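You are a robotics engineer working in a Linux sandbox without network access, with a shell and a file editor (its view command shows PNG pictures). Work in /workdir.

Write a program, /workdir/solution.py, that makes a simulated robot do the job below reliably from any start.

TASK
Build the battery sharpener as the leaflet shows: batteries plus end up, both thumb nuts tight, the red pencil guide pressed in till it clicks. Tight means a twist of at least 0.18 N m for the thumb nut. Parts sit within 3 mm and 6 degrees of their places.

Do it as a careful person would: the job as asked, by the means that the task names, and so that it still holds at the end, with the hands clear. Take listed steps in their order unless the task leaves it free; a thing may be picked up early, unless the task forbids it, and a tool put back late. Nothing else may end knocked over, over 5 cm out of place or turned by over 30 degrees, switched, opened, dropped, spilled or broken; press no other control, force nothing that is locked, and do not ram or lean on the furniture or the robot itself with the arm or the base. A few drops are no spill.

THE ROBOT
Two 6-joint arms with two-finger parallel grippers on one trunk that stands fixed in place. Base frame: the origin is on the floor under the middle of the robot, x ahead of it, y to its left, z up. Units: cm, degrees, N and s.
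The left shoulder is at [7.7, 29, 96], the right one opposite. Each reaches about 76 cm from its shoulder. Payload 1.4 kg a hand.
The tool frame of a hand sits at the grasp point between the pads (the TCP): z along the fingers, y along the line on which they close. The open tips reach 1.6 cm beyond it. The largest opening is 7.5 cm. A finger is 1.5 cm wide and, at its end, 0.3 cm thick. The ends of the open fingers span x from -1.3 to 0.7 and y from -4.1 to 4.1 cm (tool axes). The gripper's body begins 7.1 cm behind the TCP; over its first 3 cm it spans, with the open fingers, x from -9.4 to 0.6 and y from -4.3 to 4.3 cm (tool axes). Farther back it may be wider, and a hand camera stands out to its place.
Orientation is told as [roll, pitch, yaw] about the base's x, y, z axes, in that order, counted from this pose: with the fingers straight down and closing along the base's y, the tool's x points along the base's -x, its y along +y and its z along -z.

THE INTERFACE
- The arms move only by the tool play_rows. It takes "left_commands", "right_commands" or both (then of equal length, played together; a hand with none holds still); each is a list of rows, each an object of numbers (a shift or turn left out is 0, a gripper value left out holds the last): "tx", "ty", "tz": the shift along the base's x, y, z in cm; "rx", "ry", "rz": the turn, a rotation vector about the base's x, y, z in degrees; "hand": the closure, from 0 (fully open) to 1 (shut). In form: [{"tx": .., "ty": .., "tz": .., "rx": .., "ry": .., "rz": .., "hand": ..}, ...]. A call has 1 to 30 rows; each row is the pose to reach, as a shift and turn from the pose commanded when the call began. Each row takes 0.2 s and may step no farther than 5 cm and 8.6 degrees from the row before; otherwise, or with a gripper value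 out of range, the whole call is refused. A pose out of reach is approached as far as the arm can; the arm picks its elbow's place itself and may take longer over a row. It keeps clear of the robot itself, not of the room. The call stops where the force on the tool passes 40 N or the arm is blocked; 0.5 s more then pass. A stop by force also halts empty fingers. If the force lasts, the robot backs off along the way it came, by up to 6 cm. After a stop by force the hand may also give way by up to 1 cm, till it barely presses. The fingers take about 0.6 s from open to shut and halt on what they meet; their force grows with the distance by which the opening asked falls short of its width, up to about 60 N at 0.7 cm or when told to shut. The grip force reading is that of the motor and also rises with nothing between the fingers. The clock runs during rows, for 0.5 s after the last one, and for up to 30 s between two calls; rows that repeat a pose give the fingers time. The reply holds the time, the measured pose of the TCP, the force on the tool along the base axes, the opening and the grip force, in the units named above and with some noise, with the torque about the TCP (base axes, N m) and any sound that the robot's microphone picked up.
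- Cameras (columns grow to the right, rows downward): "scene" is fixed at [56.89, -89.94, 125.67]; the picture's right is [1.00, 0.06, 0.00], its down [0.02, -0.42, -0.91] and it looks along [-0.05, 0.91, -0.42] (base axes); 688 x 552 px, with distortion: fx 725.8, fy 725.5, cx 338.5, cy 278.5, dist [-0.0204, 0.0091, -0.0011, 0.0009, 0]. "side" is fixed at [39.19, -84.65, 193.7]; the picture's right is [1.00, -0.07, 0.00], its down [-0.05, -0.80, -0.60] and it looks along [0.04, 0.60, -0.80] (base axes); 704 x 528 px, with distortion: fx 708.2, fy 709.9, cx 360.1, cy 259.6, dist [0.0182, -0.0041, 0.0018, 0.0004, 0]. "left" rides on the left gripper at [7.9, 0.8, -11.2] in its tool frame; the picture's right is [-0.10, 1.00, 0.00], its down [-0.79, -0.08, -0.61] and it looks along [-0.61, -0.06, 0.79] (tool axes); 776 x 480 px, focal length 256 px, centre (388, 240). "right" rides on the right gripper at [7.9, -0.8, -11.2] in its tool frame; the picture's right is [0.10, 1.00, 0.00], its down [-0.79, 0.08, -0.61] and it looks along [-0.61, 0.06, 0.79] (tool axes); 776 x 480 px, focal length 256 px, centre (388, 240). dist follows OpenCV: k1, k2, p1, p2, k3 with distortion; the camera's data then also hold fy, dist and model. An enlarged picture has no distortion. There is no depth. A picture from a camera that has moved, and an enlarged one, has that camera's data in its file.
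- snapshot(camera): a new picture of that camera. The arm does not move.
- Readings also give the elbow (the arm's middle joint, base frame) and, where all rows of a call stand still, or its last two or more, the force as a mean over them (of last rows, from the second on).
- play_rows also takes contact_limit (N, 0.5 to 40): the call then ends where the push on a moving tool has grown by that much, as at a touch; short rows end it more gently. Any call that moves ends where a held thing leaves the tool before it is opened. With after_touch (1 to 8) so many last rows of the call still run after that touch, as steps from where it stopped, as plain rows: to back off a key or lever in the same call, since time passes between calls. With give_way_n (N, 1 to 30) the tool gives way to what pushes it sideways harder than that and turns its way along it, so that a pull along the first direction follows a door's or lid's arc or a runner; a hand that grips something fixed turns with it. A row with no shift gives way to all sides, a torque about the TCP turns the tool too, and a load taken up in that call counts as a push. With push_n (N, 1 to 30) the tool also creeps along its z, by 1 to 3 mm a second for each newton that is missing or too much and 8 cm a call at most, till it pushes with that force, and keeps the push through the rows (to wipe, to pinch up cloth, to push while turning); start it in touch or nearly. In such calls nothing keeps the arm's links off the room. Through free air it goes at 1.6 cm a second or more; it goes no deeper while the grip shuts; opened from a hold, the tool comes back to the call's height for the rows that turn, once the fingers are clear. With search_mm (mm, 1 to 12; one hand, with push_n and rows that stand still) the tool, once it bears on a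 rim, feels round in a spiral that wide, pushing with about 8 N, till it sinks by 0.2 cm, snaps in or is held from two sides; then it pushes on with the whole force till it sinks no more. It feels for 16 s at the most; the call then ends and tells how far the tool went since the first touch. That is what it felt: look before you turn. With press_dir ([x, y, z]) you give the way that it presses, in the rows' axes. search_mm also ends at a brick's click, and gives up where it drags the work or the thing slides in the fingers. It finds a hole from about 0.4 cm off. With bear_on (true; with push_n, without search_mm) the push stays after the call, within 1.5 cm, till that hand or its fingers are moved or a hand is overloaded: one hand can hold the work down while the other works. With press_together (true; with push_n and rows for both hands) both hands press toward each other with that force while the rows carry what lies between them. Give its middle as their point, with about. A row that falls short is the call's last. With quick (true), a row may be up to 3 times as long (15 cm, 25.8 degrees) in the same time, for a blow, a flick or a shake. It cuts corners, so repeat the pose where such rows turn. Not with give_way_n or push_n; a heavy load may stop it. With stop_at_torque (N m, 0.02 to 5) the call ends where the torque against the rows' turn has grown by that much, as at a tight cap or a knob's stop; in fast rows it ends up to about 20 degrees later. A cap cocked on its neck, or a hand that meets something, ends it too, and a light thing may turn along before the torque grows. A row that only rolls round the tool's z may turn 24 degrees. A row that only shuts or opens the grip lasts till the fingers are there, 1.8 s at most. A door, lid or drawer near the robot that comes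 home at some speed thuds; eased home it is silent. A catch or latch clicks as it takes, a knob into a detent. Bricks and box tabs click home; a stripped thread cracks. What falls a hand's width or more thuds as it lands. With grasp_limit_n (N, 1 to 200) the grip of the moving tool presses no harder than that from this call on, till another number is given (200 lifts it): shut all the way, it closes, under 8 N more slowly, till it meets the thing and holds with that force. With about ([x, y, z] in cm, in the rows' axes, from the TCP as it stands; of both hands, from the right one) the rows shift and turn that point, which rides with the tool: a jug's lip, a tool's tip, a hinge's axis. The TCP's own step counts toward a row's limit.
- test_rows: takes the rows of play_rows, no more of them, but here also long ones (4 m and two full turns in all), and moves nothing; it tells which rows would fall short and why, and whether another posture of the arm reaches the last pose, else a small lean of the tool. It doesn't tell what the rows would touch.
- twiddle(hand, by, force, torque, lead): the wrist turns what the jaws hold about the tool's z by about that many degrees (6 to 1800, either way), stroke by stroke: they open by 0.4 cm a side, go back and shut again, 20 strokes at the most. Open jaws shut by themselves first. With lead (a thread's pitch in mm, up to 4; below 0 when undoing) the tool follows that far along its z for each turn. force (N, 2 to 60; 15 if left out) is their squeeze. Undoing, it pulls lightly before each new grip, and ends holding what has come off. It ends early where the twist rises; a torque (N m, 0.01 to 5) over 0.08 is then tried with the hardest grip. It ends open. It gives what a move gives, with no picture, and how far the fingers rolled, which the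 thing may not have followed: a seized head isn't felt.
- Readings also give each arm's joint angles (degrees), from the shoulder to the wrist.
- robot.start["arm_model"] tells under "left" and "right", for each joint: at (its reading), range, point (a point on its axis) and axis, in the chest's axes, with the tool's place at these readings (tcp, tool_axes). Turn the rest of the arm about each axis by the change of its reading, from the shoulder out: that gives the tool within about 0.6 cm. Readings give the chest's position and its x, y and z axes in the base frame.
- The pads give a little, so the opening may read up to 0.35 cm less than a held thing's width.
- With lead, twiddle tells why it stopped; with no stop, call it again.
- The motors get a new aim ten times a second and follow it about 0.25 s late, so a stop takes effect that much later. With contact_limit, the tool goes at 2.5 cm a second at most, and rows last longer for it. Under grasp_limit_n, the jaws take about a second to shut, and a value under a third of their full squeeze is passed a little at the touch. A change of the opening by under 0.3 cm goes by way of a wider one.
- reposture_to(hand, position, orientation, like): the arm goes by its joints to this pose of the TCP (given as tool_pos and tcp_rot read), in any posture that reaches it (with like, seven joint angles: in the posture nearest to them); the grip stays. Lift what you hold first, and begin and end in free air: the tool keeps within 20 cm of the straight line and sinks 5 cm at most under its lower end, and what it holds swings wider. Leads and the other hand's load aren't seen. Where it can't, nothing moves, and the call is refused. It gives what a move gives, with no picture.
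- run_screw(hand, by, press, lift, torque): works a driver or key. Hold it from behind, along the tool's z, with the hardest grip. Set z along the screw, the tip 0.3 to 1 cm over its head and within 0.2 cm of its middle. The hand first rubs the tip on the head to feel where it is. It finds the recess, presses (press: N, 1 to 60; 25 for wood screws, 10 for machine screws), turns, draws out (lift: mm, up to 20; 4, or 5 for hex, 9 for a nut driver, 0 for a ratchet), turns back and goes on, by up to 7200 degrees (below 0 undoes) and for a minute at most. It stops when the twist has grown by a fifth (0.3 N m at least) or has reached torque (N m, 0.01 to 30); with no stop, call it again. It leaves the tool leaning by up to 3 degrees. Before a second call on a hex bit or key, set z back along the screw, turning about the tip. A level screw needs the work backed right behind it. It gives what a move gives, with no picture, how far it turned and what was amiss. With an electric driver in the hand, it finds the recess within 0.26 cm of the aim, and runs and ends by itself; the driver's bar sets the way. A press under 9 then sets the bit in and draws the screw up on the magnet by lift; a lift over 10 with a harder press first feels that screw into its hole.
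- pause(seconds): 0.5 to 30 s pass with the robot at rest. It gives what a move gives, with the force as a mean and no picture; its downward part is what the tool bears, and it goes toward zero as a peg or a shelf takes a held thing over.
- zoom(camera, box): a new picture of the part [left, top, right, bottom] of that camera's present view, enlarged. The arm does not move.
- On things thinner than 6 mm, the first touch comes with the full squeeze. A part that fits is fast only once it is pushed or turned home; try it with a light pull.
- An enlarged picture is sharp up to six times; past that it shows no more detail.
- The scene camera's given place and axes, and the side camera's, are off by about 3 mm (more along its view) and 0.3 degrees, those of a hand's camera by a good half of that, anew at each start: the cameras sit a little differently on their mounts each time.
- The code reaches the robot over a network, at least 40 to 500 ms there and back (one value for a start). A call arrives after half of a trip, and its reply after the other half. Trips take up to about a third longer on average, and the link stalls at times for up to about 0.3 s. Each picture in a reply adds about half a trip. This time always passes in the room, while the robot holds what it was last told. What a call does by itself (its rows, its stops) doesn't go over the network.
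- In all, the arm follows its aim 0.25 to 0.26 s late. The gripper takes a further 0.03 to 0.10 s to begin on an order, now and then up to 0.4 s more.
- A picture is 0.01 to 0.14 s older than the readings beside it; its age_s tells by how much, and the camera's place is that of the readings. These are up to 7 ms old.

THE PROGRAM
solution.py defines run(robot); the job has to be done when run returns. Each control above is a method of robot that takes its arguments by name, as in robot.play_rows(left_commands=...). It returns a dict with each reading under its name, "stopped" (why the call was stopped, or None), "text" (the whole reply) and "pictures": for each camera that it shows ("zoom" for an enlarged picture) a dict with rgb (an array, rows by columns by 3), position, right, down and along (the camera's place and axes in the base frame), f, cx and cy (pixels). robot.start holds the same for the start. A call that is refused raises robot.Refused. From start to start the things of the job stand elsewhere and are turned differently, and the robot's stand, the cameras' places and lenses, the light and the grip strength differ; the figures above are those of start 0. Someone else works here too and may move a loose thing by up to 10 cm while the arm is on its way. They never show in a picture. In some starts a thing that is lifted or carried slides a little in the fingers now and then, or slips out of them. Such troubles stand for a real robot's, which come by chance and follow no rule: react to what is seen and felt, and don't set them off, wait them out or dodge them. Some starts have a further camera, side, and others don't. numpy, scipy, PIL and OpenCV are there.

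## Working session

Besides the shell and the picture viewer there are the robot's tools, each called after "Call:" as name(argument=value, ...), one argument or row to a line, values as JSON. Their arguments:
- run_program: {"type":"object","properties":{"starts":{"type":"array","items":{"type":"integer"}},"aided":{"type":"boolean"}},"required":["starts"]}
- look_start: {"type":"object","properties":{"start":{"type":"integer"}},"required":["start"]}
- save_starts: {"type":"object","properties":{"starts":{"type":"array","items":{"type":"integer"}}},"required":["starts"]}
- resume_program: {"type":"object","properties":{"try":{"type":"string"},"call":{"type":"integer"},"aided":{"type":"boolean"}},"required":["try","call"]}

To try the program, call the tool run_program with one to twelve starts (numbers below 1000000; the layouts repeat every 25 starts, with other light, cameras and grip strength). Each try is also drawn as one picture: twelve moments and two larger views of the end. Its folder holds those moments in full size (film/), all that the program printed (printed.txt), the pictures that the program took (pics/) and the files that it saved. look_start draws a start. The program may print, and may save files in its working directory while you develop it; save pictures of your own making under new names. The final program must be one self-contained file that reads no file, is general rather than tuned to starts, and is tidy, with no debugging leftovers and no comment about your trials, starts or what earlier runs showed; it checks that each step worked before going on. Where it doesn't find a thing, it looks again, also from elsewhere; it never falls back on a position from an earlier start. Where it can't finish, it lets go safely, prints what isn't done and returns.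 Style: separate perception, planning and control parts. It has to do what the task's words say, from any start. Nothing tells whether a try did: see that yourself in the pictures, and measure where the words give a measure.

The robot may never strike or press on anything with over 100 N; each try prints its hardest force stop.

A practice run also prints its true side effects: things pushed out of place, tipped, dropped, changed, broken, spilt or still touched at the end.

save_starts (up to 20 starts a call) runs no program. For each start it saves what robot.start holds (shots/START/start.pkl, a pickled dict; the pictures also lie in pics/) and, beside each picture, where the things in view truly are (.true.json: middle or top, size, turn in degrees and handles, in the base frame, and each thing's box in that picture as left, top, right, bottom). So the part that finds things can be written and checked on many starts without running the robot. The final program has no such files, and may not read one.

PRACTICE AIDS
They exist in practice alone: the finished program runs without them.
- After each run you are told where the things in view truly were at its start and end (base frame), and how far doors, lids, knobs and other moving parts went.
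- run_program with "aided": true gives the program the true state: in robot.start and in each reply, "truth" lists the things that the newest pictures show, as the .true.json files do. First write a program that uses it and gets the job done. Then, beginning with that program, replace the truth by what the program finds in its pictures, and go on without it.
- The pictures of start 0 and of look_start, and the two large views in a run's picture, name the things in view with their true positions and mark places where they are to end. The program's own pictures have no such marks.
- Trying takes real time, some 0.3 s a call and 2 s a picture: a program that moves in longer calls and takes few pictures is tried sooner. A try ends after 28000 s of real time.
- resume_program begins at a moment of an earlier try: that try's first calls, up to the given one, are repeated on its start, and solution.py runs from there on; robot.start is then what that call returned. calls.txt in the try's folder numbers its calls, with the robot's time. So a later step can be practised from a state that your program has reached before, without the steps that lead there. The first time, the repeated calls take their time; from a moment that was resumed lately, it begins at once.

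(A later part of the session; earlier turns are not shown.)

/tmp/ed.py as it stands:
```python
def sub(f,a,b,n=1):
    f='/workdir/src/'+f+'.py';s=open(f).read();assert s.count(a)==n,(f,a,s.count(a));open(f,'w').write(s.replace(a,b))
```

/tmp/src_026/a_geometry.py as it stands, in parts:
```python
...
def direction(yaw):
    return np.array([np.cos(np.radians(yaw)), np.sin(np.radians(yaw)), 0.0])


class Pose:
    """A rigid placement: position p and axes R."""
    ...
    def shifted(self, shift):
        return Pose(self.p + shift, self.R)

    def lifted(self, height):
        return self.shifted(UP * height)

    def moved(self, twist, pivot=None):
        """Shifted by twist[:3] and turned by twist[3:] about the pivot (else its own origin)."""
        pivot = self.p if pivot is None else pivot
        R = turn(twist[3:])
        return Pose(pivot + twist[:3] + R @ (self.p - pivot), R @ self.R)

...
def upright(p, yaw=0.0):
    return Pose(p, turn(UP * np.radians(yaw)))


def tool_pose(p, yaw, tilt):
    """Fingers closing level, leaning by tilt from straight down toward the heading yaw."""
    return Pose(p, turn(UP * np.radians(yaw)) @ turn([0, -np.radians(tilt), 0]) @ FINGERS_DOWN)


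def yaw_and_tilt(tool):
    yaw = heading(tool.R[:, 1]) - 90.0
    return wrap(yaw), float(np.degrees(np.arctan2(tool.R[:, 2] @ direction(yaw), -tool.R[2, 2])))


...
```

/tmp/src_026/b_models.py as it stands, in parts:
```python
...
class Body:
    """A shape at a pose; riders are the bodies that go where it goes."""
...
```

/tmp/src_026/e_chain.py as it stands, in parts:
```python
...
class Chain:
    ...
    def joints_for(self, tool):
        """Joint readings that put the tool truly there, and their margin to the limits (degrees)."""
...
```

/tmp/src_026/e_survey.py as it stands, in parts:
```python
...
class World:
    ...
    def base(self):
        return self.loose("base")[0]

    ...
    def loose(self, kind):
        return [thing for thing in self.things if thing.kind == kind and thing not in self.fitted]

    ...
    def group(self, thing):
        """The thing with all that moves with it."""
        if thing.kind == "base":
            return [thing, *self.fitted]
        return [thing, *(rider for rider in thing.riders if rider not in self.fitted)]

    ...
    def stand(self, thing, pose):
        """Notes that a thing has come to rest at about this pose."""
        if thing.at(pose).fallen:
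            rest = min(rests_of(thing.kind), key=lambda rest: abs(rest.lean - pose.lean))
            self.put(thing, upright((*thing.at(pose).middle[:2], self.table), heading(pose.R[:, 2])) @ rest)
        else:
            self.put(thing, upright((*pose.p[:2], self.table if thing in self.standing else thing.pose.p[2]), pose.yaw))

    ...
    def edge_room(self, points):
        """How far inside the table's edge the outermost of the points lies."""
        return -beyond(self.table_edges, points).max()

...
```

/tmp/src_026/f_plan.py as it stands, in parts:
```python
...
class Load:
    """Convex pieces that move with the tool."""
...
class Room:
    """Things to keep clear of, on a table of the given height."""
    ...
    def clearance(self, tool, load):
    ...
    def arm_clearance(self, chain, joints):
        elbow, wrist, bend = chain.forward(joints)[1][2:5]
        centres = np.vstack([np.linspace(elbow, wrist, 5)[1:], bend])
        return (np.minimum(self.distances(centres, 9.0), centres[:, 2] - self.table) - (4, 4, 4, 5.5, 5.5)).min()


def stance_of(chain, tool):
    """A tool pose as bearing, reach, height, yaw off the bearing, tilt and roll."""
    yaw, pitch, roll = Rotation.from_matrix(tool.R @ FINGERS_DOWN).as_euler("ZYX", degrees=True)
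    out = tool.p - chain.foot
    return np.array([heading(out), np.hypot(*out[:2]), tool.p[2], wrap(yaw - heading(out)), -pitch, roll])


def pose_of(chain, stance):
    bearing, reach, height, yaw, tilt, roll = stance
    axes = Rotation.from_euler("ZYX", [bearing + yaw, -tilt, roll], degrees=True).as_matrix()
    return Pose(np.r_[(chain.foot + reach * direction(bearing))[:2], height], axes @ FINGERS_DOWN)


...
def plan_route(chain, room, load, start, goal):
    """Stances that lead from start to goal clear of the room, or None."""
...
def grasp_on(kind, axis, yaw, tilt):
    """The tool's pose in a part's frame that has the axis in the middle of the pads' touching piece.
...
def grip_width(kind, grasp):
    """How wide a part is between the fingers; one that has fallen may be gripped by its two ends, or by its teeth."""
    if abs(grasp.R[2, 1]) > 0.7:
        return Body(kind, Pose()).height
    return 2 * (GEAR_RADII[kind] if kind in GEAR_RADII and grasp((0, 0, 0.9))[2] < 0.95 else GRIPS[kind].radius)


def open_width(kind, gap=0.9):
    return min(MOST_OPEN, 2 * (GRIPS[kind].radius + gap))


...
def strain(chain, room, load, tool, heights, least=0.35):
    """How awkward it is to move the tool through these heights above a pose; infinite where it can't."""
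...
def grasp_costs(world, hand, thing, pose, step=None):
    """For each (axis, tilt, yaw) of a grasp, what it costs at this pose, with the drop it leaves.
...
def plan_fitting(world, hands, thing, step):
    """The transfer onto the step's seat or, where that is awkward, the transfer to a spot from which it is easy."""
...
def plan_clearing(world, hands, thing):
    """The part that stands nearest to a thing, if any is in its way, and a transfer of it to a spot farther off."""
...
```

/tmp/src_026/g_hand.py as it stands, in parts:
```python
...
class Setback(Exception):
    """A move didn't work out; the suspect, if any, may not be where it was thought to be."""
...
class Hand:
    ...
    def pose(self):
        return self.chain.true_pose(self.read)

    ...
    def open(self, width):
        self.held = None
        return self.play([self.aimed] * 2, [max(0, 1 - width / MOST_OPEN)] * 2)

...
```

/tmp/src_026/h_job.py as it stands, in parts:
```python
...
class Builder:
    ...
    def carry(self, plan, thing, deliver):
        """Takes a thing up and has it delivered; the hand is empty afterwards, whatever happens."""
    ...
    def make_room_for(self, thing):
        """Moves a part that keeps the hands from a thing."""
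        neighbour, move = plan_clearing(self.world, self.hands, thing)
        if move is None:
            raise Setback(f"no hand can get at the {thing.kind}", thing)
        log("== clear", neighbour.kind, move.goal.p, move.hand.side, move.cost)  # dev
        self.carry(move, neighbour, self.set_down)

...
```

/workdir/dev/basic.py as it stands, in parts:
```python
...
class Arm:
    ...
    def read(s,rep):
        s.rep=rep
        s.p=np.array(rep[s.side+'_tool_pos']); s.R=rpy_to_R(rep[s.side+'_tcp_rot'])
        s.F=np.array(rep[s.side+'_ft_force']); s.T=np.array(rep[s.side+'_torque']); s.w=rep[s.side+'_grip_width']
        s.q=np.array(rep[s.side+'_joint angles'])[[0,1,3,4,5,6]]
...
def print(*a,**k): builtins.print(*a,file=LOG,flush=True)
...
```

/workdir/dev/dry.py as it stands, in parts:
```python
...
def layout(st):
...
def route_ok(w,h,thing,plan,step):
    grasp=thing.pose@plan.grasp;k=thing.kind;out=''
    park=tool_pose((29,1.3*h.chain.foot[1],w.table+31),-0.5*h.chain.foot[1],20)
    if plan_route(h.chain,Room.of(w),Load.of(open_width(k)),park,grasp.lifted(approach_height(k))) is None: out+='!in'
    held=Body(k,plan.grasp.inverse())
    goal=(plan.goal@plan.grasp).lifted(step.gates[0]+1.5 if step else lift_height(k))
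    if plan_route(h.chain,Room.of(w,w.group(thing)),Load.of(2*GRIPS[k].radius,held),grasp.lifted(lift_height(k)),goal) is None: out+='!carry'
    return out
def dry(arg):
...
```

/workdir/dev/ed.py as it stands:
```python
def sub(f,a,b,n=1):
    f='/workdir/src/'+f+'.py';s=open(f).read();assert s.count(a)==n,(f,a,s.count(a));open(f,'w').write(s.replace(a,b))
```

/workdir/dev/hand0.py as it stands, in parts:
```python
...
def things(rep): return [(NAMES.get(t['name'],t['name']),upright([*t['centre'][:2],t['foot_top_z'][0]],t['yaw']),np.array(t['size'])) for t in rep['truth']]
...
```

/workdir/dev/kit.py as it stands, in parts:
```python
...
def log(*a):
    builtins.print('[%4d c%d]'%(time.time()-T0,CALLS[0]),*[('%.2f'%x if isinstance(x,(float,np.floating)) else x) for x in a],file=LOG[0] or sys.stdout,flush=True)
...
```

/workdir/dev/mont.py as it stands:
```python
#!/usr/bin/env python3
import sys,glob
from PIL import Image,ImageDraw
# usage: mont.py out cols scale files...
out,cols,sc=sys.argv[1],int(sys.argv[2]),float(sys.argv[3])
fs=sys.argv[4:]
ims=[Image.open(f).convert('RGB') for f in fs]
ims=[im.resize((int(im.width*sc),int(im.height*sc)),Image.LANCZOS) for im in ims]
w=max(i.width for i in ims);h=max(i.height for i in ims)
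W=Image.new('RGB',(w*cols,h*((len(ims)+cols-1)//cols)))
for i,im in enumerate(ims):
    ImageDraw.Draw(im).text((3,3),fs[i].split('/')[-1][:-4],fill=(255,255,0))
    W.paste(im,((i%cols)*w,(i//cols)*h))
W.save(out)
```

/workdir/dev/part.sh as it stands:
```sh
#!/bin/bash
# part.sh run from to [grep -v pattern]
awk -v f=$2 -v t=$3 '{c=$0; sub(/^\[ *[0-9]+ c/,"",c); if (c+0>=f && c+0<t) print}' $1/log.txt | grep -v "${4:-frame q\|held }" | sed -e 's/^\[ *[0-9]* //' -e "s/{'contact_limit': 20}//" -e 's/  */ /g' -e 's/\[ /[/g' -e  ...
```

```bash
cd /workdir; grep "WORLD" runs/026_start16/log.txt | cut -c1-900; grep -B12 -m1 "SETBACK" runs/026_start16/log.txt | cut -c1-200;  bash dev/part.sh runs/026_start13 480 500 "xxx" 190; cat dev/dry.py
```

```text
[ 468 c55] WORLD 73.92 [('hood', 75.8, -6.3, -55), ('base', 45.7, 3.2, -83), ('leaflet', 57.3, 26.6, -48), ("leaflet's foot", 57.3, 26.6, -48), ('motor block', 23.8, 39.7, 32), ('motor', 23.8, 39.7, 32), ('battery', 48.3, -16.2, 0), ('battery', 62.0, -0.8, 0), ('pencil guide', 20.0, 34.6, 0), ('thumb nut', 73.1, -17.4, 0), ('thumb nut', 65.3, -12.4, 0), ('idler gear', 18.8, 16.5, 0), ('gear deck', 35.0, 26.1, -39), ('drive gear', 27.9, 9.9, 0), ('shavings cup', 56.9, -11.3, 0), ('ring gear', 63.2, -29.9, 0), ('cutter head', 42.1, -15.2, 0), ('spacer', 26.1, 19.6, 0), ('spacer', 32.2, 17.0, 0), ('spacer', 41.4, 18.7, 0)]
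[3885 c892] centre 0.79 [ 0.05 -0.15  0.13] 344
[3886 c893]    . l 4 to [42.34  0.24 88.47] err [-0.08  0.06 -0.21] 0.5deg F [ 4. -3.  1.] T [ 0.03 -0.02 -0.01] w 4.44 {'contact_limit': 20}  
[3888 c894] centre 0.78 [-0.04 -0.04 -0.01] 345
[3889 c895]    . l 4 to [42.35  0.17 87.35] err [-0.04  0.06 -0.08] 0.5deg F [ 0. -0. -0.] T [ 0.01  0.05 -0.02] w 4.44 {'contact_limit': 20}  
[3894 c896]    . l 3 to [42.35  0.17 87.35] err [-0.06  0.09 -0.14] 0.6deg F [-3.  3.  1.] T [-0.24 -0.3   0.01] w 2.49 {'grasp_limit_n': 60}  
[3901 c897]    . l 6 to [42.35  0.17 86.15] err [-0.15  0.08  0.81] 0.3deg F [ 4. -2. 16.] T [ 0.48  0.22 -0.04] w 2.50   
[3908 c898]    . l 30 to [42.23  0.33 86.15] err [-0.06 -0.15  1.02] 60.0deg F [ 1. -1.  4.] T [-0.1  -0.05 -0.02] w 2.50 {'stop_at_torque': 0.26} stopped in row 5 (left hand): the torque grew by the 
[3908 c898] TWIST True -0.02 stopped in row 5 (left hand): the torque grew by the amount asked; the commanded pose is now the measured one
[3911 c899]    . l 1 to [42.17  0.17 87.18] err [0. 0. 0.] 0.0deg F [ 2. -0.  4.] T [ 0.04  0.1  -0.03] w 2.50   
[3914 c900]    . l 2 to [42.17  0.17 87.18] err [-0.01  0.05 -0.1 ] 0.0deg F [ 2. -1.  1.] T [ 0.05  0.05 -0.01] w 3.65   
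[3915 c901]    . l 4 to [42.17  0.17 90.18] err [-0.    0.11 -0.35] 0.0deg F [-6.  5. -2.] T [ 0.   -0.07  0.02] w 3.65   
[3915 c901] ######## fit the pencil guide
[3929 c901] SETBACK! no hand can get at the pencil guide
c480] . r 2 to [53.8 -26.35 82.04] err [0.08 -0.05 -0.07] 0.2deg F [-6. -1. -0.] T [0. -0.1 -0.01] w 4.40 
c481] . r 9 to [53.8 -26.35 78.34] err [0.1 -0.05 0.11] 0.1deg F [0. 1. 1.] T [-0.03 -0.01 0.] w 4.40 
c482] . r 2 to [53.72 -26.31 78.25] err [0.08 -0.04 0.06] 0.2deg F [2. -1. -0.] T [-0.04 0.01 -0.01] w 4.40 
c483] standing battery q 0.75 337 shift [-0.04 0.16 -0.03] lean 0.25 210
c484] . r 2 to [53.68 -26.14 78.21] err [0.13 -0.15 0.11] 0.2deg F [-2. -1. 1.] T [0.01 0.02 0.04] w 4.40 
c485] . r 3 to [53.68 -26.14 78.21] err [0.14 -0.06 0.05] 0.2deg F [-2. -1. 0.] T [0.01 -0.01 0.01] w 2.50 {'grasp_limit_n': 30} 
c486] . r 5 to [53.76 -26.19 79.76] err [0.02 -0.09 -0.16] 0.4deg F [0. -1. -3.] T [-0.01 -0.04 0.] w 2.50 
c487] held battery q 0.79 254 change [-0.02 0.03 -0.02 -0.25 0.02 0.27] pinch [0.72 0.01 2.95] 211
c488] . r 29 to [43.62 -14.6 83.36] err [10.33 -11.62 5.87] 119.7deg F [-5. -0. -0.] T [0.02 0.02 0.] w 0.00 stopped in row 8 (right hand): the held thing left the tool; the commanded pose i
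c488] SETBACK the battery slipped out of the hand
c489] . r 2 to [53.95 -26.22 89.24] err [0.01 0.02 0.02] 0.1deg F [-0. -0. 0.] T [-0.02 0. 0.] w 1.07 
c490] . r 3 to [53.95 -26.22 91.24] err [-0.05 -0.01 -0.15] 0.2deg F [-7. -2. -2.] T [-0.02 -0.05 -0.02] w 1.07 
c490] SETBACK! the battery slipped out of the hand
c491] . r 2 to [53.9 -26.23 93.58] err [-0.05 -0.06 -0.18] 0.2deg F [-0. 0. -2.] T [-0.01 -0.04 0.] w 1.07 
c492] . r 17 to [29. -38.99 104.75] err [-0. 0.06 0.04] 0.2deg F [-5. -0. -5.] T [0.01 -0.08 0.05] w 1.07 
c493] . r 2 to [29. -38.99 104.75] err [-0.01 0.04 0.05] 0.2deg F [-0. -0. -0.] T [0.01 -0.01 -0.01] w 7.49 
c494] . l 2 to [29. 39.01 104.75] err [-0.13 0.07 -0.06] 0.6deg F [0. 0. 0.] T [0.04 0.01 0.02] w 7.52 
c499] . r 15 to [26.09 -22.63 106.46] err [-0.04 -0.02 -0.1] 0.2deg F [0. -1. -1.] T [-0.02 0.04 0.01] w 7.49 
"""Dry run of the planner: dry.py start[:seed] ...  (seed: the layout is shifted and turned a little, things are nudged)"""
from kit import *
from h_job import *
def layout(st):
    f='/tmp/lay%d.pkl'%st
    if not os.path.exists(f):
        r=Fake(st);w=World();hands=[Hand(r,s,w) for s in ('left','right')];sc=Scout(r,w,hands)
        views=[View.of(p,None,sc.bulk() if n in('scene','side') else sc.bulk([h for h in hands if h.side==n][0])) for n,p in r.start['pictures'].items()]
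        w.table_edges=find_table(views,74);w.things=bodies_of(truth_of(st))
        m=w.loose('motor')[0];blk=Body('motor block',upright((*m.pose.p[:2],74),10));blk.riders=[m];w.things.append(blk)
        w.find_missing(views)
        pickle.dump((w.table_edges,[(b.kind,b.pose.p,b.pose.yaw,b.pose.R) for b in w.things]),open(f,'wb'))
    edges,T=pickle.load(open(f,'rb'))
    r=Fake(st);w=World();w.table_edges=edges;w.things=[Body(k,Pose(p,R)) for k,p,y,R in T]
    for a,b in (('motor block','motor'),('leaflet',"leaflet's foot")):
        if w.loose(a): w.loose(a)[0].riders=w.loose(b)
    return w,[Hand(r,s,w) for s in ('left','right')]
def route_ok(w,h,thing,plan,step):
    grasp=thing.pose@plan.grasp;k=thing.kind;out=''
    park=tool_pose((29,1.3*h.chain.foot[1],w.table+31),-0.5*h.chain.foot[1],20)
    if plan_route(h.chain,Room.of(w),Load.of(open_width(k)),park,grasp.lifted(approach_height(k))) is None: out+='!in'
    held=Body(k,plan.grasp.inverse())
    goal=(plan.goal@plan.grasp).lifted(step.gates[0]+1.5 if step else lift_height(k))
    if plan_route(h.chain,Room.of(w,w.group(thing)),Load.of(2*GRIPS[k].radius,held),grasp.lifted(lift_height(k)),goal) is None: out+='!carry'
    return out
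def dry(arg):
    st,*seed=map(int,arg.split(':'));w,hands=layout(st);out=[];t0=time.time()
    if seed:
        g=np.random.default_rng(seed[0]);mv=Pose().moved(np.r_[g.normal(0,3),g.normal(0,5),0,0,0,np.radians(g.normal(0,8))],np.array([50,0,0.]))
        for t in w.standing: w.put(t,mv@t.pose)
        n=w.table_edges[:,:2]@mv.R[:2,:2].T;w.table_edges=np.c_[n,w.table_edges[:,2]-n@mv.p[:2]]
    for step in STEPS:
        if not w.loose(step.kind): out.append('NO '+step.kind);w.things.append(Body(step.kind,w.base.pose@Pose(step.seat)));w.fitted.append(w.things[-1]);continue
        move=None if w.fitted_as('motor') else plan_base_move(w,hands,25 if w.fitted_as('cutter head') else 3)
        if move:
            out.append('BASE(%.0f,%.0f,%.0f)'%(*move.goal.p[:2],move.goal.yaw)+route_ok(w,move.hand,w.base,move,None));w.stand(w.base,move.goal)
        thing=w.loose(step.kind)[0];tag=step.kind.split()[0][:4]
        for _ in range(4):
            plan,direct=plan_fitting(w,hands,thing,step)
            if plan.grasp is None:
                tag+=' FAIL@%.1f'%min(np.linalg.norm((thing.pose((*GRIPS[thing.kind].axes[0],0))-h.chain.foot)[:2]) for h in hands);break
            tag+=':%s%.0f/%.0f'%(plan.hand.side[0],yaw_and_tilt(plan.grasp)[1],plan.cost)+route_ok(w,plan.hand,thing,plan,step if direct else None)
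            if direct: break
            w.stand(thing,plan.goal)
        thing.pose=w.base.pose@Pose(step.seat);w.fitted.append(thing)
        if step.kind=='thumb nut':
            h=nut_hand(w,hands,thing);t,a,b=plan_strokes(w,h,thing);tag+='(%s%d,%d)'%(h.side[0],t,a-b)
        out.append(tag)
    print(arg,'%.0fs'%(time.time()-t0),*out,flush=True)
if __name__=='__main__':
    import multiprocessing as mp
    with mp.Pool(2) as p: p.map(dry,sys.argv[1:],1)
```

Call:
save_starts(
  starts=[13,14,15,16,17,18,19],
)

```text
shots/13: start.pkl, pics/000_scene.true.json, pics/000_right.true.json, pics/000_left.true.json, pics/000_side.true.json
shots/14: start.pkl, pics/000_scene.true.json, pics/000_right.true.json, pics/000_left.true.json, pics/000_side.true.json
shots/15: start.pkl, pics/000_scene.true.json, pics/000_right.true.json, pics/000_left.true.json, pics/000_side.true.json
shots/16: start.pkl, pics/000_scene.true.json, pics/000_right.true.json, pics/000_left.true.json, pics/000_side.true.json
shots/17: start.pkl, pics/000_scene.true.json, pics/000_right.true.json, pics/000_left.true.json, pics/000_side.true.json
shots/18: start.pkl, pics/000_scene.true.json, pics/000_right.true.json, pics/000_left.true.json, pics/000_side.true.json
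shots/19: start.pkl, pics/000_scene.true.json, pics/000_right.true.json, pics/000_left.true.json, pics/000_side.true.json
```

```bash
cd /workdir; ls runs/026_start16/ov | sed -n '1,20p' | tr '\n' ' '; python3 dev/mont.py /tmp/m.png 2 0.9 $(ls runs/026_start16/ov/*again* | head -4) $(ls runs/026_start16/ov/00[9]* runs/026_start16/ov/010*)
```

```text
001_stock.jpg 002_shot.jpg 003_shot.jpg 004_shot.jpg 005_shot.jpg 006_shot.jpg 007_shot.jpg 008_stock.jpg 009_shot.jpg 010_shot.jpg 011_shot.jpg 012_shot.jpg 013_shot.jpg 014_shot.jpg 015_shot.jpg 016_shot.jpg 017_shot.jpg 018_shot.jpg 019_stand_idler_gear.jpg 020_held_idler_gear.jpg 
```

View /tmp/m.png

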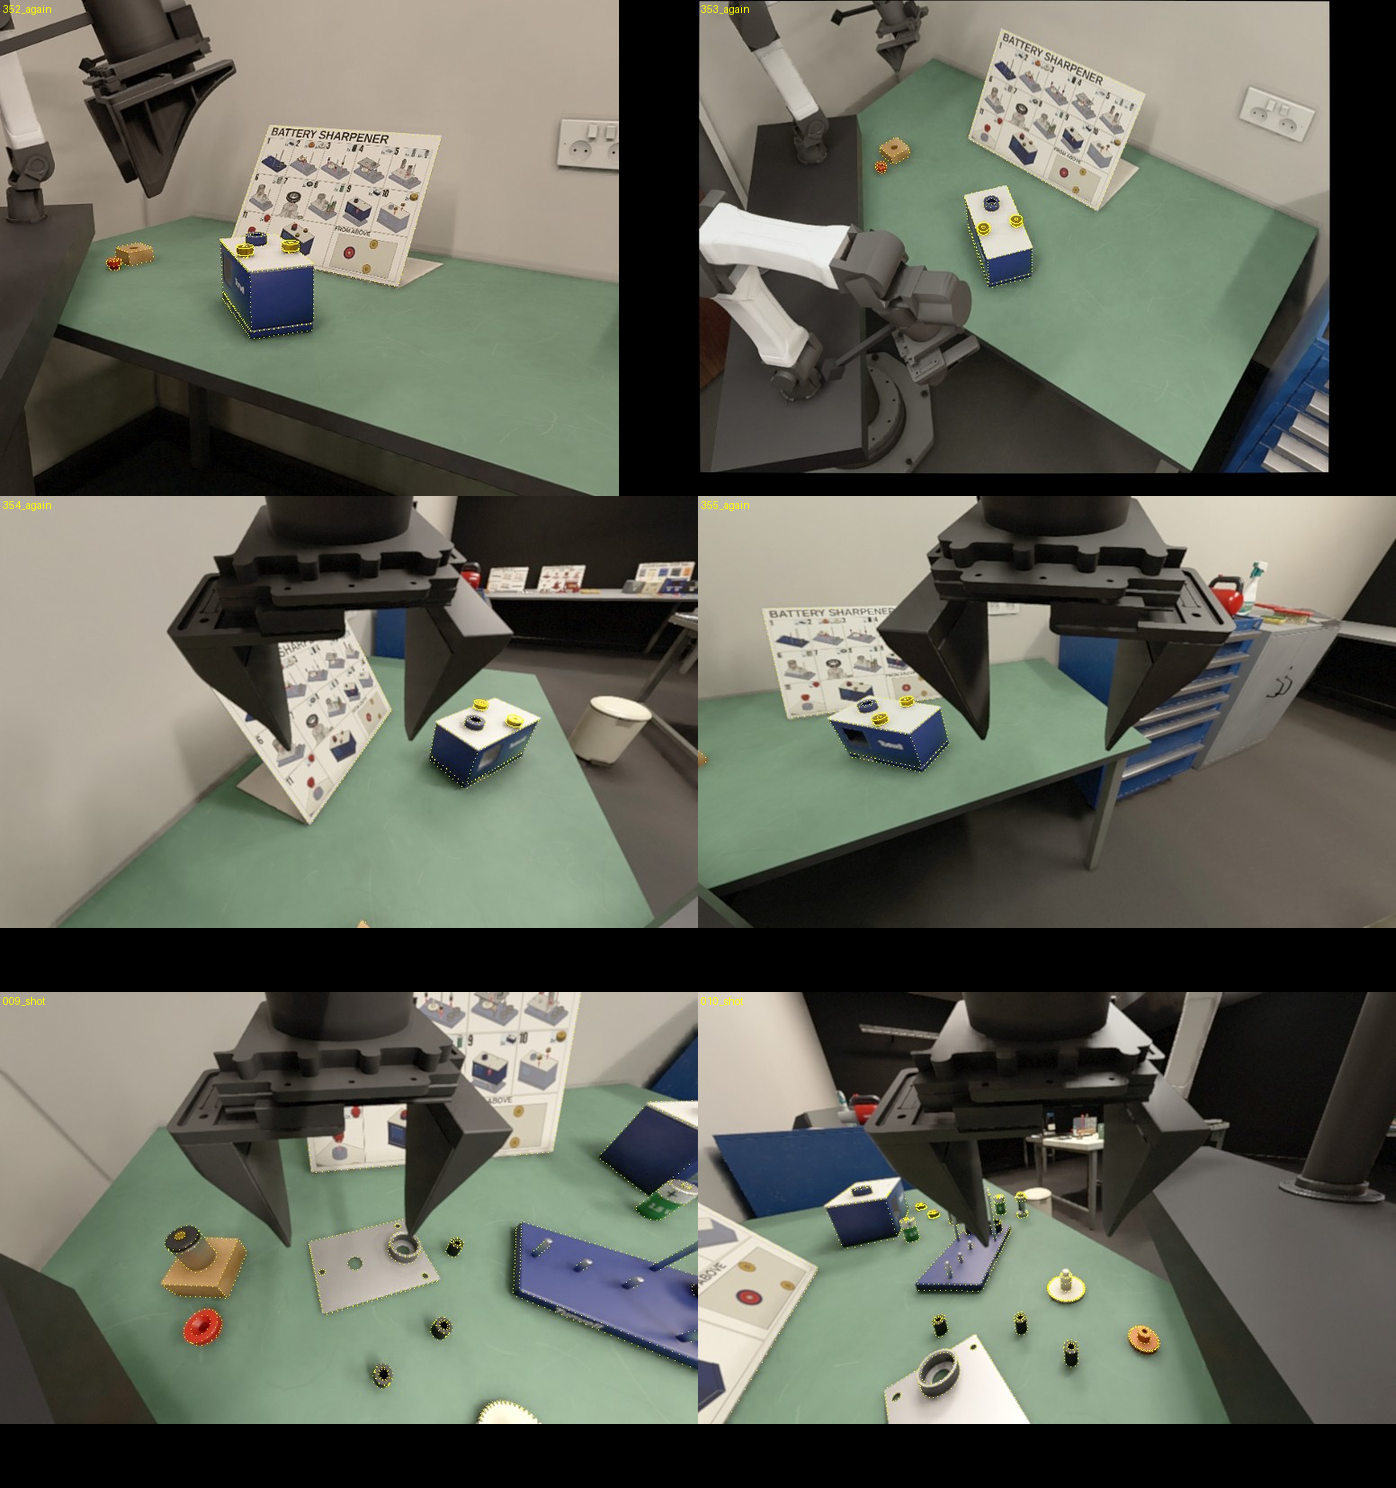

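```bash
cd /workdir/dev; cat > t_near.py <<'E'
from dry import *
w,hands=layout(16)
if not w.loose('pencil guide'): w.things.append(Body('pencil guide',Pose()))
g=w.loose('pencil guide')[0];g.pose=upright((20.0,34.6,74))
w.loose('motor block')[0].pose=upright((23.8,39.7,74),32)
w.stand(w.base,upright((45.7,3.2,74),-83))
for step in STEPS[:-1]:
    t=w.loose(step.kind)[0];t.pose=w.base.pose@Pose(step.seat);w.fitted.append(t)
if __name__=='__main__':
  load=Load.of(open_width(g.kind,.9));beam=Room([BEAM],74);blk=Room(w.loose('motor block'));room=Room.of(w,[g])
  for h in hands:
    print(h.side,h.chain.foot,np.degrees(h.chain.limits).round().tolist())
    for tilt in (-45,-35,-25,-15,-8,0,7,14,21,28,35,49,59):
        row=[]
        for yaw in range(-180,180,20):
            tool=g.pose@grasp_on(g.kind,(0,0),yaw,tilt);j,m=h.chain.joints_for(tool)
            if m<0: row.append('      .     ');continue
            a=min(beam.clearance(tool.lifted(z),load) for z in(0,2.4));b=min(blk.clearance(tool.lifted(z),load) for z in (0,2.4))
            row.append('%2.0f,%4.1f,%4.1f'%(min(m,99),a,b)+('!' if room.arm_clearance(h.chain,j)<.35 else ''))
        print('%3d'%tilt,'|'.join(row))
E
python3 t_near.py; python3 -c "print([y for y in range(-180,180,20)])"
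```

```text
left [ 5.99 29.99 96.  ] [[-173.0, 148.0], [-88.0, 118.0], [0.0, 161.0], [-74.0, 102.0], [-88.0, 88.0], [-118.0, 118.0]]
-45       .     |      .     |      .     | 5,-3.0, 0.9!|11,-2.6, 0.3!|16,-1.1, 0.2|21,-1.1, 0.3|26,-1.1,-0.2|29,-1.1,-0.5|28,-1.1,-1.1|27,-1.1,-1.3|28,-1.1,-1.1|28,-1.1,-1.2|25,-1.1,-0.9|21,-2.4,-1.2!|15,-3.0,-0.5!|10,-3.0, 0.3!| 3,-3.0, 0.3!
-35       .     |      .     |      .     | 1,-3.3, 1.1!| 8,-3.2, 0.6!|13,-1.3, 0.3|18,-0.0, 0.3|22, 0.7,-0.1|25, 0.9,-0.3|26, 0.9,-1.0|27, 0.9,-1.0|26, 0.6,-1.1|24,-0.0,-0.9|21,-1.3,-1.2|17,-2.0,-1.0!|12,-2.7,-0.6!| 7,-3.3, 0.3!| 0,-3.3, 0.4!
-25       .     |      .     |      .     |      .     | 5,-3.3, 0.6!|10,-1.4, 0.3|14,-0.4, 0.3|18, 0.7,-0.1|20, 1.0,-0.2|22, 1.0,-0.4|22, 1.0,-0.4|22, 0.6,-0.3|20,-0.4,-0.2|17,-1.4,-0.4|14,-1.8,-0.4!| 9,-1.8,-0.2!| 4,-3.3, 0.3!|      .     
-15       .     |      .     |      .     |      .     | 4,-2.7, 0.8| 8,-1.6, 0.3|11,-0.9, 0.3|14, 0.3,-0.1|16, 1.0,-0.3|18, 1.0,-0.2|18, 1.0,-0.2|17, 0.3, 0.2|16,-0.9, 0.1|14,-1.6,-0.3|11,-1.9,-0.3| 7,-2.3, 0.1| 3,-2.7, 0.3|      .     
 -8       .     |      .     |      .     | 1,-3.3, 1.6!| 4,-2.8, 0.9| 7,-1.7, 0.2| 9,-1.2, 0.3|12,-0.3,-0.0|13, 1.0,-0.2|14, 0.6,-0.2|15, 1.0, 0.0|14,-0.3, 0.5|13,-1.2, 0.2|11,-1.7,-0.3| 9,-1.9,-0.3| 6,-3.0, 0.1| 3,-3.3, 0.3|      .     
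  0       .     |      .     |      .     |      .     | 4,-3.0, 1.0| 6,-1.8, 0.2| 8,-1.6, 0.2| 9,-0.9,-0.0|10, 0.3,-0.2|11,-0.8,-0.0|11,-0.5, 0.3|11,-0.9, 0.9|10,-1.6, 0.4| 9,-1.8,-0.3| 7,-1.8,-0.1| 6,-3.0, 0.2| 4,-3.0, 0.2|      .     
  7       .     |      .     |      .     |      .     | 6,-2.5, 0.9| 6,-2.0, 0.2| 6,-2.0, 0.2| 7,-1.6, 0.0| 7,-0.6,-0.1| 7,-1.9, 0.2| 8,-1.8, 0.6| 7,-1.6, 1.3| 7,-2.0, 0.7| 7,-2.0, 0.0| 6,-1.7,-0.1| 6,-2.5, 0.3| 4,-2.5, 0.1|      .     
 14       .     |      .     |      .     |      .     |      .     | 7,-2.1, 0.2| 6,-2.3, 0.2| 5,-1.9, 0.1| 5,-1.5, 0.1| 4,-2.5, 0.4| 4,-2.8, 0.9| 4,-1.9, 1.4| 5,-2.3, 1.0| 5,-2.1, 0.3| 6,-1.6, 0.1| 7,-2.6, 0.3|      .     |      .     
 21       .     |      .     |      .     |      .     |      .     | 8,-2.2, 0.1| 6,-2.4, 0.2| 4,-2.4, 0.1| 2,-2.2, 0.3| 1,-2.5, 0.5!| 1,-2.8, 1.1!| 1,-2.4, 1.7!| 3,-2.4, 1.2| 4,-2.2, 0.5| 6,-1.4, 0.1| 7,-2.3, 0.3|      .     |      .     
 28       .     |      .     |      .     |      .     |      .     | 1,-2.5,-0.0| 6,-2.7, 0.2| 3,-2.8, 0.3| 0,-3.3, 0.3!|      .     |      .     |      .     | 1,-3.3, 1.5!| 4,-2.5, 0.7| 7,-1.3, 0.2|      .     |      .     |      .     
 35       .     |      .     |      .     |      .     |      .     |      .     | 7,-3.3, 0.1| 3,-3.3, 0.3|      .     |      .     |      .     |      .     |      .     | 4,-2.6, 0.8| 8,-1.3, 0.3|      .     |      .     |      .     
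 49       .     |      .     |      .     |      .     |      .     |      .     |      .     | 5,-2.8, 0.3!|      .     |      .     |      .     |      .     |      .     | 6,-2.6, 1.0|      .     |      .     |      .     |      .     
 59       .     |      .     |      .     |      .     |      .     |      .     |      .     |      .     | 1,-3.1, 0.6!|      .     |      .     |      .     | 2,-3.1, 1.7!|      .     |      .     |      .     |      .     |      .     
right [  6.01 -30.01  96.  ] [[-148.0, 173.0], [-88.0, 118.0], [0.0, 161.0], [-74.0, 102.0], [-88.0, 88.0], [-118.0, 118.0]]
-45       .     |      .     |      .     |      .     |      .     |      .     |      .     |      .     |      .     |      .     |      .     |      .     |      .     |      .     |      .     |      .     |      .     |      .     
-35       .     |      .     |      .     |      .     |      .     |      .     |      .     |      .     |      .     |      .     |      .     |      .     |      .     |      .     |      .     |      .     |      .     |      .     
-25       .     |      .     |      .     |      .     |      .     |      .     |      .     |      .     |      .     |      .     |      .     |      .     |      .     |      .     |      .     |      .     |      .     |      .     
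-15       .     |      .     |      .     |      .     |      .     |      .     |      .     |      .     |      .     |      .     |      .     |      .     |      .     |      .     |      .     |      .     |      .     |      .     
 -8       .     |      .     |      .     |      .     |      .     |      .     |      .     |      .     |      .     |      .     |      .     |      .     |      .     |      .     |      .     |      .     |      .     |      .     
  0       .     |      .     |      .     |      .     |      .     |      .     |      .     |      .     |      .     |      .     |      .     |      .     |      .     |      .     |      .     |      .     |      .     |      .     
  7       .     |      .     |      .     |      .     |      .     |      .     |      .     |      .     |      .     |      .     |      .     |      .     |      .     |      .     |      .     |      .     |      .     |      .     
 14       .     |      .     |      .     |      .     |      .     |      .     |      .     |      .     |      .     |      .     |      .     |      .     |      .     |      .     |      .     |      .     |      .     |      .     
 21       .     |      .     |      .     |      .     |      .     |      .     |      .     |      .     |      .     |      .     |      .     |      .     |      .     |      .     |      .     |      .     |      .     |      .     
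 28       .     |      .     |      .     |      .     |      .     |      .     |      .     |      .     |      .     |      .     |      .     |      .     |      .     |      .     |      .     |      .     |      .     |      .     
 35       .     |      .     |      .     |      .     |      .     |      .     |      .     |      .     |      .     |      .     |      .     |      .     |      .     |      .     |      .     |      .     |      .     |      .     
 49       .     |      .     |      .     |      .     |      .     |      .     |      .     |      .     |      .     |      .     |      .     | 4,-3.2, 2.2!|19,-3.2, 1.7!|21,-2.6, 1.0|17,-1.2, 0.4|      .     |      .     |      .     
 59       .     |      .     |      .     |      .     |      .     |      .     |      .     |      .     |      .     |      .     |      .     |19,-3.1, 2.1!|27,-3.1, 1.7!|29,-2.9, 1.0!|26,-1.3, 0.4|15,-0.4, 0.4|      .     |      .     
[-180, -160, -140, -120, -100, -80, -60, -40, -20, 0, 20, 40, 60, 80, 100, 120, 140, 160]
```

```bash
cd /workdir/dev; cat > t_near2.py <<'E'
from t_near import *
beam=Room([BEAM],74);blk=Room(w.loose('motor block'));room=Room.of(w,[g]);h=hands[0]
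for gap,up,back in ((.9,0,0),(.5,0,0),(.5,.2,0),(.5,.2,.3)):
    load=Load.of(open_width(g.kind,gap));print(gap,up,back)
    for tilt in (-29,-22,-15,-8,0):
        row=[]
        for yaw in range(-50,70,10):
            tool=(g.pose@grasp_on(g.kind,(0,0),yaw,tilt)).lifted(up).shifted(-back*direction(yaw));j,m=h.chain.joints_for(tool)
            a=min(beam.clearance(tool.lifted(z),load) for z in(0,2.4));b=min(blk.clearance(tool.lifted(z),load) for z in (0,2.4))
            row.append('%2.0f,%4.1f,%4.1f'%(min(m,99),a,b)+('!' if room.arm_clearance(h.chain,j)<.35 else ''))
        print('%3d'%tilt,'|'.join(row))
E
python3 t_near2.py; grep -n "beam\|BEAM" ../src/*.py | cut -c1-160
```

```text
0.9 0 0
-29 18, 0.5, 0.1|19, 0.7,-0.1|21, 0.9,-0.3|22, 1.0,-0.2|23, 1.0,-0.4|24, 1.0,-0.6|24, 1.0,-0.6|24, 1.0,-0.6|24, 0.8,-0.6|24, 0.6,-0.5|23, 0.5,-0.5|22,-0.3,-0.5
-22 15, 0.1, 0.1|17, 0.7,-0.1|18, 0.9,-0.3|19, 1.0,-0.3|20, 1.0,-0.2|21, 1.0,-0.2|21, 1.0,-0.2|21, 1.0,-0.2|21, 0.9,-0.2|20, 0.7,-0.2|20, 0.1,-0.0|19,-0.6,-0.1
-15 13,-0.4, 0.2|14, 0.3,-0.1|15, 1.0,-0.3|16, 1.0,-0.3|17, 1.0,-0.2|18, 1.0,-0.2|18, 1.0,-0.2|18, 1.0,-0.2|18, 1.0,-0.0|17, 0.3, 0.2|17,-0.4, 0.4|16,-0.9, 0.1
 -8 11,-0.8, 0.2|12,-0.3,-0.0|13, 0.4,-0.3|13, 1.0,-0.2|14, 1.0,-0.2|14, 0.6,-0.2|15, 0.9,-0.1|15, 1.0, 0.0|14, 0.4, 0.3|14,-0.3, 0.5|14,-0.8, 0.7|13,-1.2, 0.2
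  0  8,-1.4, 0.2| 9,-0.9,-0.0|10,-0.4,-0.2|10, 0.3,-0.2|10, 0.4,-0.1|11,-0.8,-0.0|11,-0.9, 0.1|11,-0.5, 0.3|11,-1.0, 0.7|11,-0.9, 0.9|10,-1.4, 0.8|10,-1.6, 0.4
0.5 0 0
-29 18, 0.7, 0.5|19, 0.8, 0.3|21, 1.0,-0.0|22, 1.0,-0.3|23, 1.0,-0.4|24, 1.0,-0.6|24, 1.0,-0.6|24, 1.0,-0.6|24, 1.0,-0.6|24, 0.9,-0.5|23, 0.7,-0.5|22, 0.1,-0.5
-22 15, 0.4, 0.5|17, 0.9, 0.3|18, 1.0,-0.0|19, 1.0,-0.3|20, 1.0,-0.2|21, 1.0,-0.2|21, 1.0,-0.2|21, 1.0,-0.2|21, 1.0,-0.2|20, 0.9,-0.2|20, 0.4,-0.1|19,-0.2,-0.2
-15 13,-0.1, 0.5|14, 0.5, 0.3|15, 1.0, 0.0|16, 1.0,-0.3|17, 1.0,-0.2|18, 1.0,-0.2|18, 1.0,-0.2|18, 1.0,-0.1|18, 1.0,-0.0|17, 0.5, 0.2|17,-0.1, 0.3|16,-0.6,-0.1
 -8 11,-0.5, 0.6|12,-0.0, 0.3|13, 0.6, 0.1|13, 1.0,-0.2|14, 1.0,-0.2|14, 0.6,-0.1|15, 0.9,-0.1|15, 1.0, 0.1|14, 0.5, 0.3|14,-0.0, 0.5|14,-0.5, 0.4|13,-0.9, 0.0
  0  8,-1.1, 0.6| 9,-0.7, 0.4|10,-0.2, 0.1|10, 0.4, 0.0|10, 0.4,-0.0|11,-0.8, 0.0|11,-0.9, 0.2|11,-0.5, 0.4|11,-1.0, 0.7|11,-0.7, 0.9|10,-1.1, 0.5|10,-1.3, 0.3
0.5 0.2 0
-29 18, 0.7, 0.6|19, 0.8, 0.3|21, 0.9,-0.0|22, 1.2,-0.3|23, 1.2,-0.2|24, 1.2,-0.4|24, 1.2,-0.4|24, 1.2,-0.4|24, 1.0,-0.4|24, 0.8,-0.3|23, 0.7,-0.4|22, 0.1,-0.4
-22 15, 0.4, 0.6|17, 0.9, 0.3|18, 1.1, 0.0|19, 1.2,-0.3|20, 1.2,-0.2|21, 1.2,-0.2|21, 1.2,-0.2|21, 1.2,-0.2|21, 1.1,-0.2|21, 0.9,-0.0|20, 0.4, 0.1|19,-0.2,-0.2
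-15 13,-0.1, 0.6|14, 0.5, 0.4|15, 1.0, 0.1|16, 1.2,-0.3|17, 1.2,-0.2|18, 1.2,-0.2|18, 1.2,-0.1|18, 1.2,-0.1|18, 1.0, 0.1|17, 0.5, 0.3|17,-0.1, 0.4|16,-0.6, 0.0
 -8 11,-0.5, 0.6|12,-0.0, 0.4|13, 0.6, 0.1|13, 1.1,-0.0|14, 1.1,-0.0|14, 0.6,-0.0|15, 0.9, 0.0|15, 1.0, 0.2|15, 0.5, 0.4|14,-0.0, 0.6|14,-0.5, 0.5|13,-0.9, 0.2
  0  8,-1.1, 0.6| 9,-0.7, 0.4|10,-0.2, 0.1|10, 0.4, 0.0|10, 0.4, 0.1|11,-0.8, 0.2|11,-0.9, 0.3|11,-0.5, 0.5|11,-1.0, 0.8|11,-0.7, 1.0|10,-1.1, 0.7|10,-1.3, 0.5
0.5 0.2 0.3
-29 17, 0.6, 0.5|19, 0.7, 0.3|21, 0.9,-0.0|22, 1.0,-0.3|23, 1.2,-0.3|23, 1.2,-0.4|24, 1.2,-0.4|24, 1.0,-0.4|24, 0.8,-0.3|23, 0.7,-0.4|22, 0.6,-0.3|21,-0.1,-0.4
-22 15, 0.2, 0.5|16, 0.7, 0.3|18, 0.9, 0.0|19, 1.1,-0.3|20, 1.2,-0.2|20, 1.2,-0.2|21, 1.2,-0.2|21, 1.1,-0.2|21, 0.8,-0.1|20, 0.7, 0.1|19, 0.2, 0.2|18,-0.4,-0.1
-15 13,-0.3, 0.6|14, 0.3, 0.3|15, 0.9, 0.0|16, 1.2,-0.1|17, 1.2,-0.1|17, 1.2,-0.1|17, 1.2,-0.1|18, 1.2, 0.1|17, 0.9, 0.3|17, 0.3, 0.5|16,-0.3, 0.4|16,-0.7, 0.0
 -8 10,-0.7, 0.6|11,-0.2, 0.4|12, 0.3, 0.1|13, 0.8,-0.0|14, 0.9,-0.0|14, 0.5, 0.1|14, 0.8, 0.2|14, 0.8, 0.4|14, 0.3, 0.6|14,-0.2, 0.8|13,-0.7, 0.5|13,-1.0, 0.3
  0  8,-1.2, 0.6| 9,-0.9, 0.4| 9,-0.4, 0.2|10, 0.2, 0.2|10, 0.2, 0.3|10,-1.0, 0.4|10,-1.2, 0.4|11,-0.7, 0.7|10,-1.3, 1.0|10,-0.9, 1.0|10,-1.2, 0.9|10,-1.4, 0.7
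../src/b_models.py:105:    "robot's beam": Shape([Box(13.5, 44, 78.5, 85.2, "black", 3.3), Tube(0, 3, 85.2, 150, "black", -5),
../src/b_models.py:186:BEAM = Body("robot's beam", Pose())
../src/d_detect.py:77:    hidden = hidden_from(view.pose.p, view.pose.p + rays * lengths[:, None], [BEAM], view.screens, -0.3)
../src/e_survey.py:51:        return [body for body in [*self.things, BEAM] if body not in without]
../src/e_survey.py:103:            pose, score = locate(views, model, self.bodies([*group, BEAM]), self.table, self.table_edges, spot.p)
../src/e_survey.py:112:            score, weight = presence(views, group, self.bodies([*group, BEAM]), self.table)
../src/e_survey.py:121:            score, weight = presence(views, [suspect], self.bodies([suspect, BEAM]), self.table)
```

```bash
cd /workdir/dev; python3 - <<'E'
from ed import sub
sub('f_plan','TILTS = (-15, -8,','TILTS = (-29, -22, -15, -8,')
sub('f_plan','    for tilt in TILTS[2:]:','    for tilt in TILTS[TILTS.index(0):]:')
sub('f_plan','''def strain(chain, room, load, tool, heights, least=0.35):''','''def strain(chain, room, load, tool, heights, least=SPARE):''')
sub('f_plan','''@functools.lru_cache(None)
def skin(kind):''','''SPARE = 0.35  # the gap that the gripper keeps from other things, unless a part is hemmed in


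@functools.lru_cache(None)
def skin(kind):''')
sub('f_plan','''# Planning: clearances, routes, grasps and free spots
# ======================================================================================


''','''# Planning: clearances, routes, grasps and free spots
# ======================================================================================

''')
sub('f_plan','def grasp_costs(world, hand, thing, pose, step=None):','def grasp_costs(world, hand, thing, pose, step=None, least=SPARE):')
sub('f_plan','    load = Load.of(open_width(kind, 0.5 if step else 0.9))','    load = Load.of(open_width(kind, 0.5 if step or least < SPARE else 0.9))')
sub('f_plan','np.linspace(drop, top, 2 + int(top / 2.5))) + drop','np.linspace(drop, top, 2 + int(top / 2.5)), least) + drop')
sub('f_plan','''def plan_fitting(world, hands, thing, step):''','''def plan_fitting(world, hands, thing, step, least):''')
sub('f_plan','''    picks = {hand: grasp_costs(world, hand, thing, thing.pose) for hand in hands}
    places = {hand: grasp_costs(world, hand, thing, seat, step) for hand in hands}
''','''    picks = {hand: grasp_costs(world, hand, thing, thing.pose, None, least) for hand in hands}
    if not any(picks.values()):
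        return NO_TRANSFER, True
    places = {hand: grasp_costs(world, hand, thing, seat, step) for hand in hands}
''')
sub('f_plan','''Transfer = namedtuple("Transfer", "cost hand grasp goal drop")
''','''Transfer = namedtuple("Transfer", "cost hand grasp goal drop")
NO_TRANSFER = Transfer(np.inf, None, None, None, 0)
''')
sub('f_plan','    best = Transfer(np.inf, None, None, None, 0)\n','    best = NO_TRANSFER\n')
sub('f_plan','''def plan_vantage(''','''def plan_opening(world, thing, grasp):
    """How wide the fingers are opened to take a thing by this grasp."""
    room, width = Room.of(world, world.group(thing)), grip_width(thing.kind, grasp)
    widths = [min(MOST_OPEN, width + play) for play in ((1.2,) if thing.fallen else (1.8, 1.4, 1.0))]
    return next((one for one in widths if room.clearance(thing.pose @ grasp, Load.of(one)) >= SPARE), widths[-1])


def plan_vantage(''')
sub('h_job','''        hand.open(grip_width(kind, plan.grasp) + (1.2 if thing.fallen else 1.8))
''','''        hand.open(plan_opening(self.world, thing, plan.grasp))
''')
sub('h_job','''        """Moves a part that keeps the hands from a thing."""
        neighbour, move = plan_clearing(self.world, self.hands, thing)
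        if move is None:
            raise Setback(f"no hand can get at the {thing.kind}", thing)
        log("== clear", neighbour.kind, move.goal.p, move.hand.side, move.cost)  # dev
        self.carry(move, neighbour, self.set_down)
''','''        """Moves a part that keeps the hands from a thing; tells whether there was one that could be moved."""
        neighbour, move = plan_clearing(self.world, self.hands, thing)
        if move:
            log("== clear", neighbour.kind, move.goal.p, move.hand.side, move.cost)  # dev
            self.carry(move, neighbour, self.set_down)
        return move is not None
''')
sub('h_job','''            else:
                self.make_room_for(thing)
        raise''','''            elif not self.make_room_for(thing):
                break
        raise''')
sub('h_job','''        for _ in range(5):
            plan, direct = plan_fitting(world, self.hands, thing, step)
            if plan.grasp is None:
                self.make_room_for(thing)
                continue
''','''        gaps = [SPARE, 0.2, -0.1]
        for _ in range(8):
            plan, direct = plan_fitting(world, self.hands, thing, step, gaps[0])
            if plan.grasp is None:
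                if gaps[0] == SPARE or not self.make_room_for(thing):
                    gaps.pop(0)
                if not gaps:
                    break
                continue
''')
E
python3 - <<'E'
s=open('/workdir/dev/dry.py').read()
s=s.replace("""            plan,direct=plan_fitting(w,hands,thing,step)
""","""            for least in (SPARE,.2,-.1):
                plan,direct=plan_fitting(w,hands,thing,step,least)
                if plan.grasp is not None: break
                tag+='~'
""").replace("Load.of(open_width(k)),park","Load.of(plan_opening(w,thing,plan.grasp)),park")
open('/workdir/dev/dry.py','w').write(s)
E
cat > t_near3.py <<'E'
from t_near import *
for least in (SPARE,.2,-.1):
    t0=time.time();p,d=plan_fitting(w,hands,g,STEPS[-1],least)
    if p.grasp is not None: print(least,d,p.hand.side,p.cost,yaw_and_tilt(g.pose@p.grasp),p.goal.p,yaw_and_tilt(p.goal@p.grasp),plan_opening(w,g,p.grasp),route_ok(w,p.hand,g,p,None),time.time()-t0)
w,hands=layout(18);h=hands[0]
park=tool_pose((29,1.3*h.chain.foot[1],w.table+31),-0.5*h.chain.foot[1],20)
for z in (80,88,96,104):
    a=tool_pose((62.5-(z-80)/5,49.3,z),138,-30)
    print(z,h.chain.joints_for(a)[1],plan_route(h.chain,Room.of(w),Load.of(3.9),a,park) is not None,plan_route(h.chain,Room.of(w),Load.of(3.9),park,a) is not None)
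E
python3 t_near3.py
```

```text
0.2 False left 3.71451494135522 (-40.0, -14.999999999999998) [46. 21. 74.] (40.0, -14.999999999999996) 3.8  4.8995068073272705
-0.1 False left 3.71451494135522 (-40.0, -14.999999999999998) [46. 21. 74.] (40.0, -14.999999999999996) 3.8  4.718690633773804
80 -0.0227694193039234 False False
88 3.7994404790881626 False False
96 -1.0324581134550108 False False
104 -9.495909575303465 False False
```

```bash
cd /workdir/dev; cat > t_park.py <<'E'
from dry import *
def case(seed):
    g=np.random.default_rng(seed);w,hands=layout(int(g.choice([16,18,13,0,10])));h=hands[g.integers(2)];room,load=Room.of(w),Load.of(4.0)
    park=tool_pose((29,1.3*h.chain.foot[1],w.table+31),-0.5*h.chain.foot[1],20)
    while True:
        a=pose_of(h.chain,g.uniform((-80,15,77,-130,-35,0),(80,68,82,130,70,0)))
        if w.edge_room(a.p[None])>2 and a.p[0]>18 and 2.5<h.chain.joints_for(a)[1]<7 and strain(h.chain,room,load,a,[-2,0])<np.inf: break
    t0=time.time();r=plan_route(h.chain,room,load,a,park)
    return r is not None,time.time()-t0,stance_of(h.chain,a)
if __name__=='__main__':
    import multiprocessing as mp
    for st in (16,18,13): layout(st)
    with mp.Pool(2) as p: R=p.map(case,range(120),1)
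    print(sum(r[0] for r in R),'mean t',np.mean([r[1] for r in R]),max(r[1] for r in R));[print(r[2]) for r in R if not r[0]]
E
timeout 550 python3 t_park.py
```

```text
119 mean t 0.21099908749262491 6.638134479522705
[ -14.24   57.64   79.22 -123.61  -29.13    0.  ]
```

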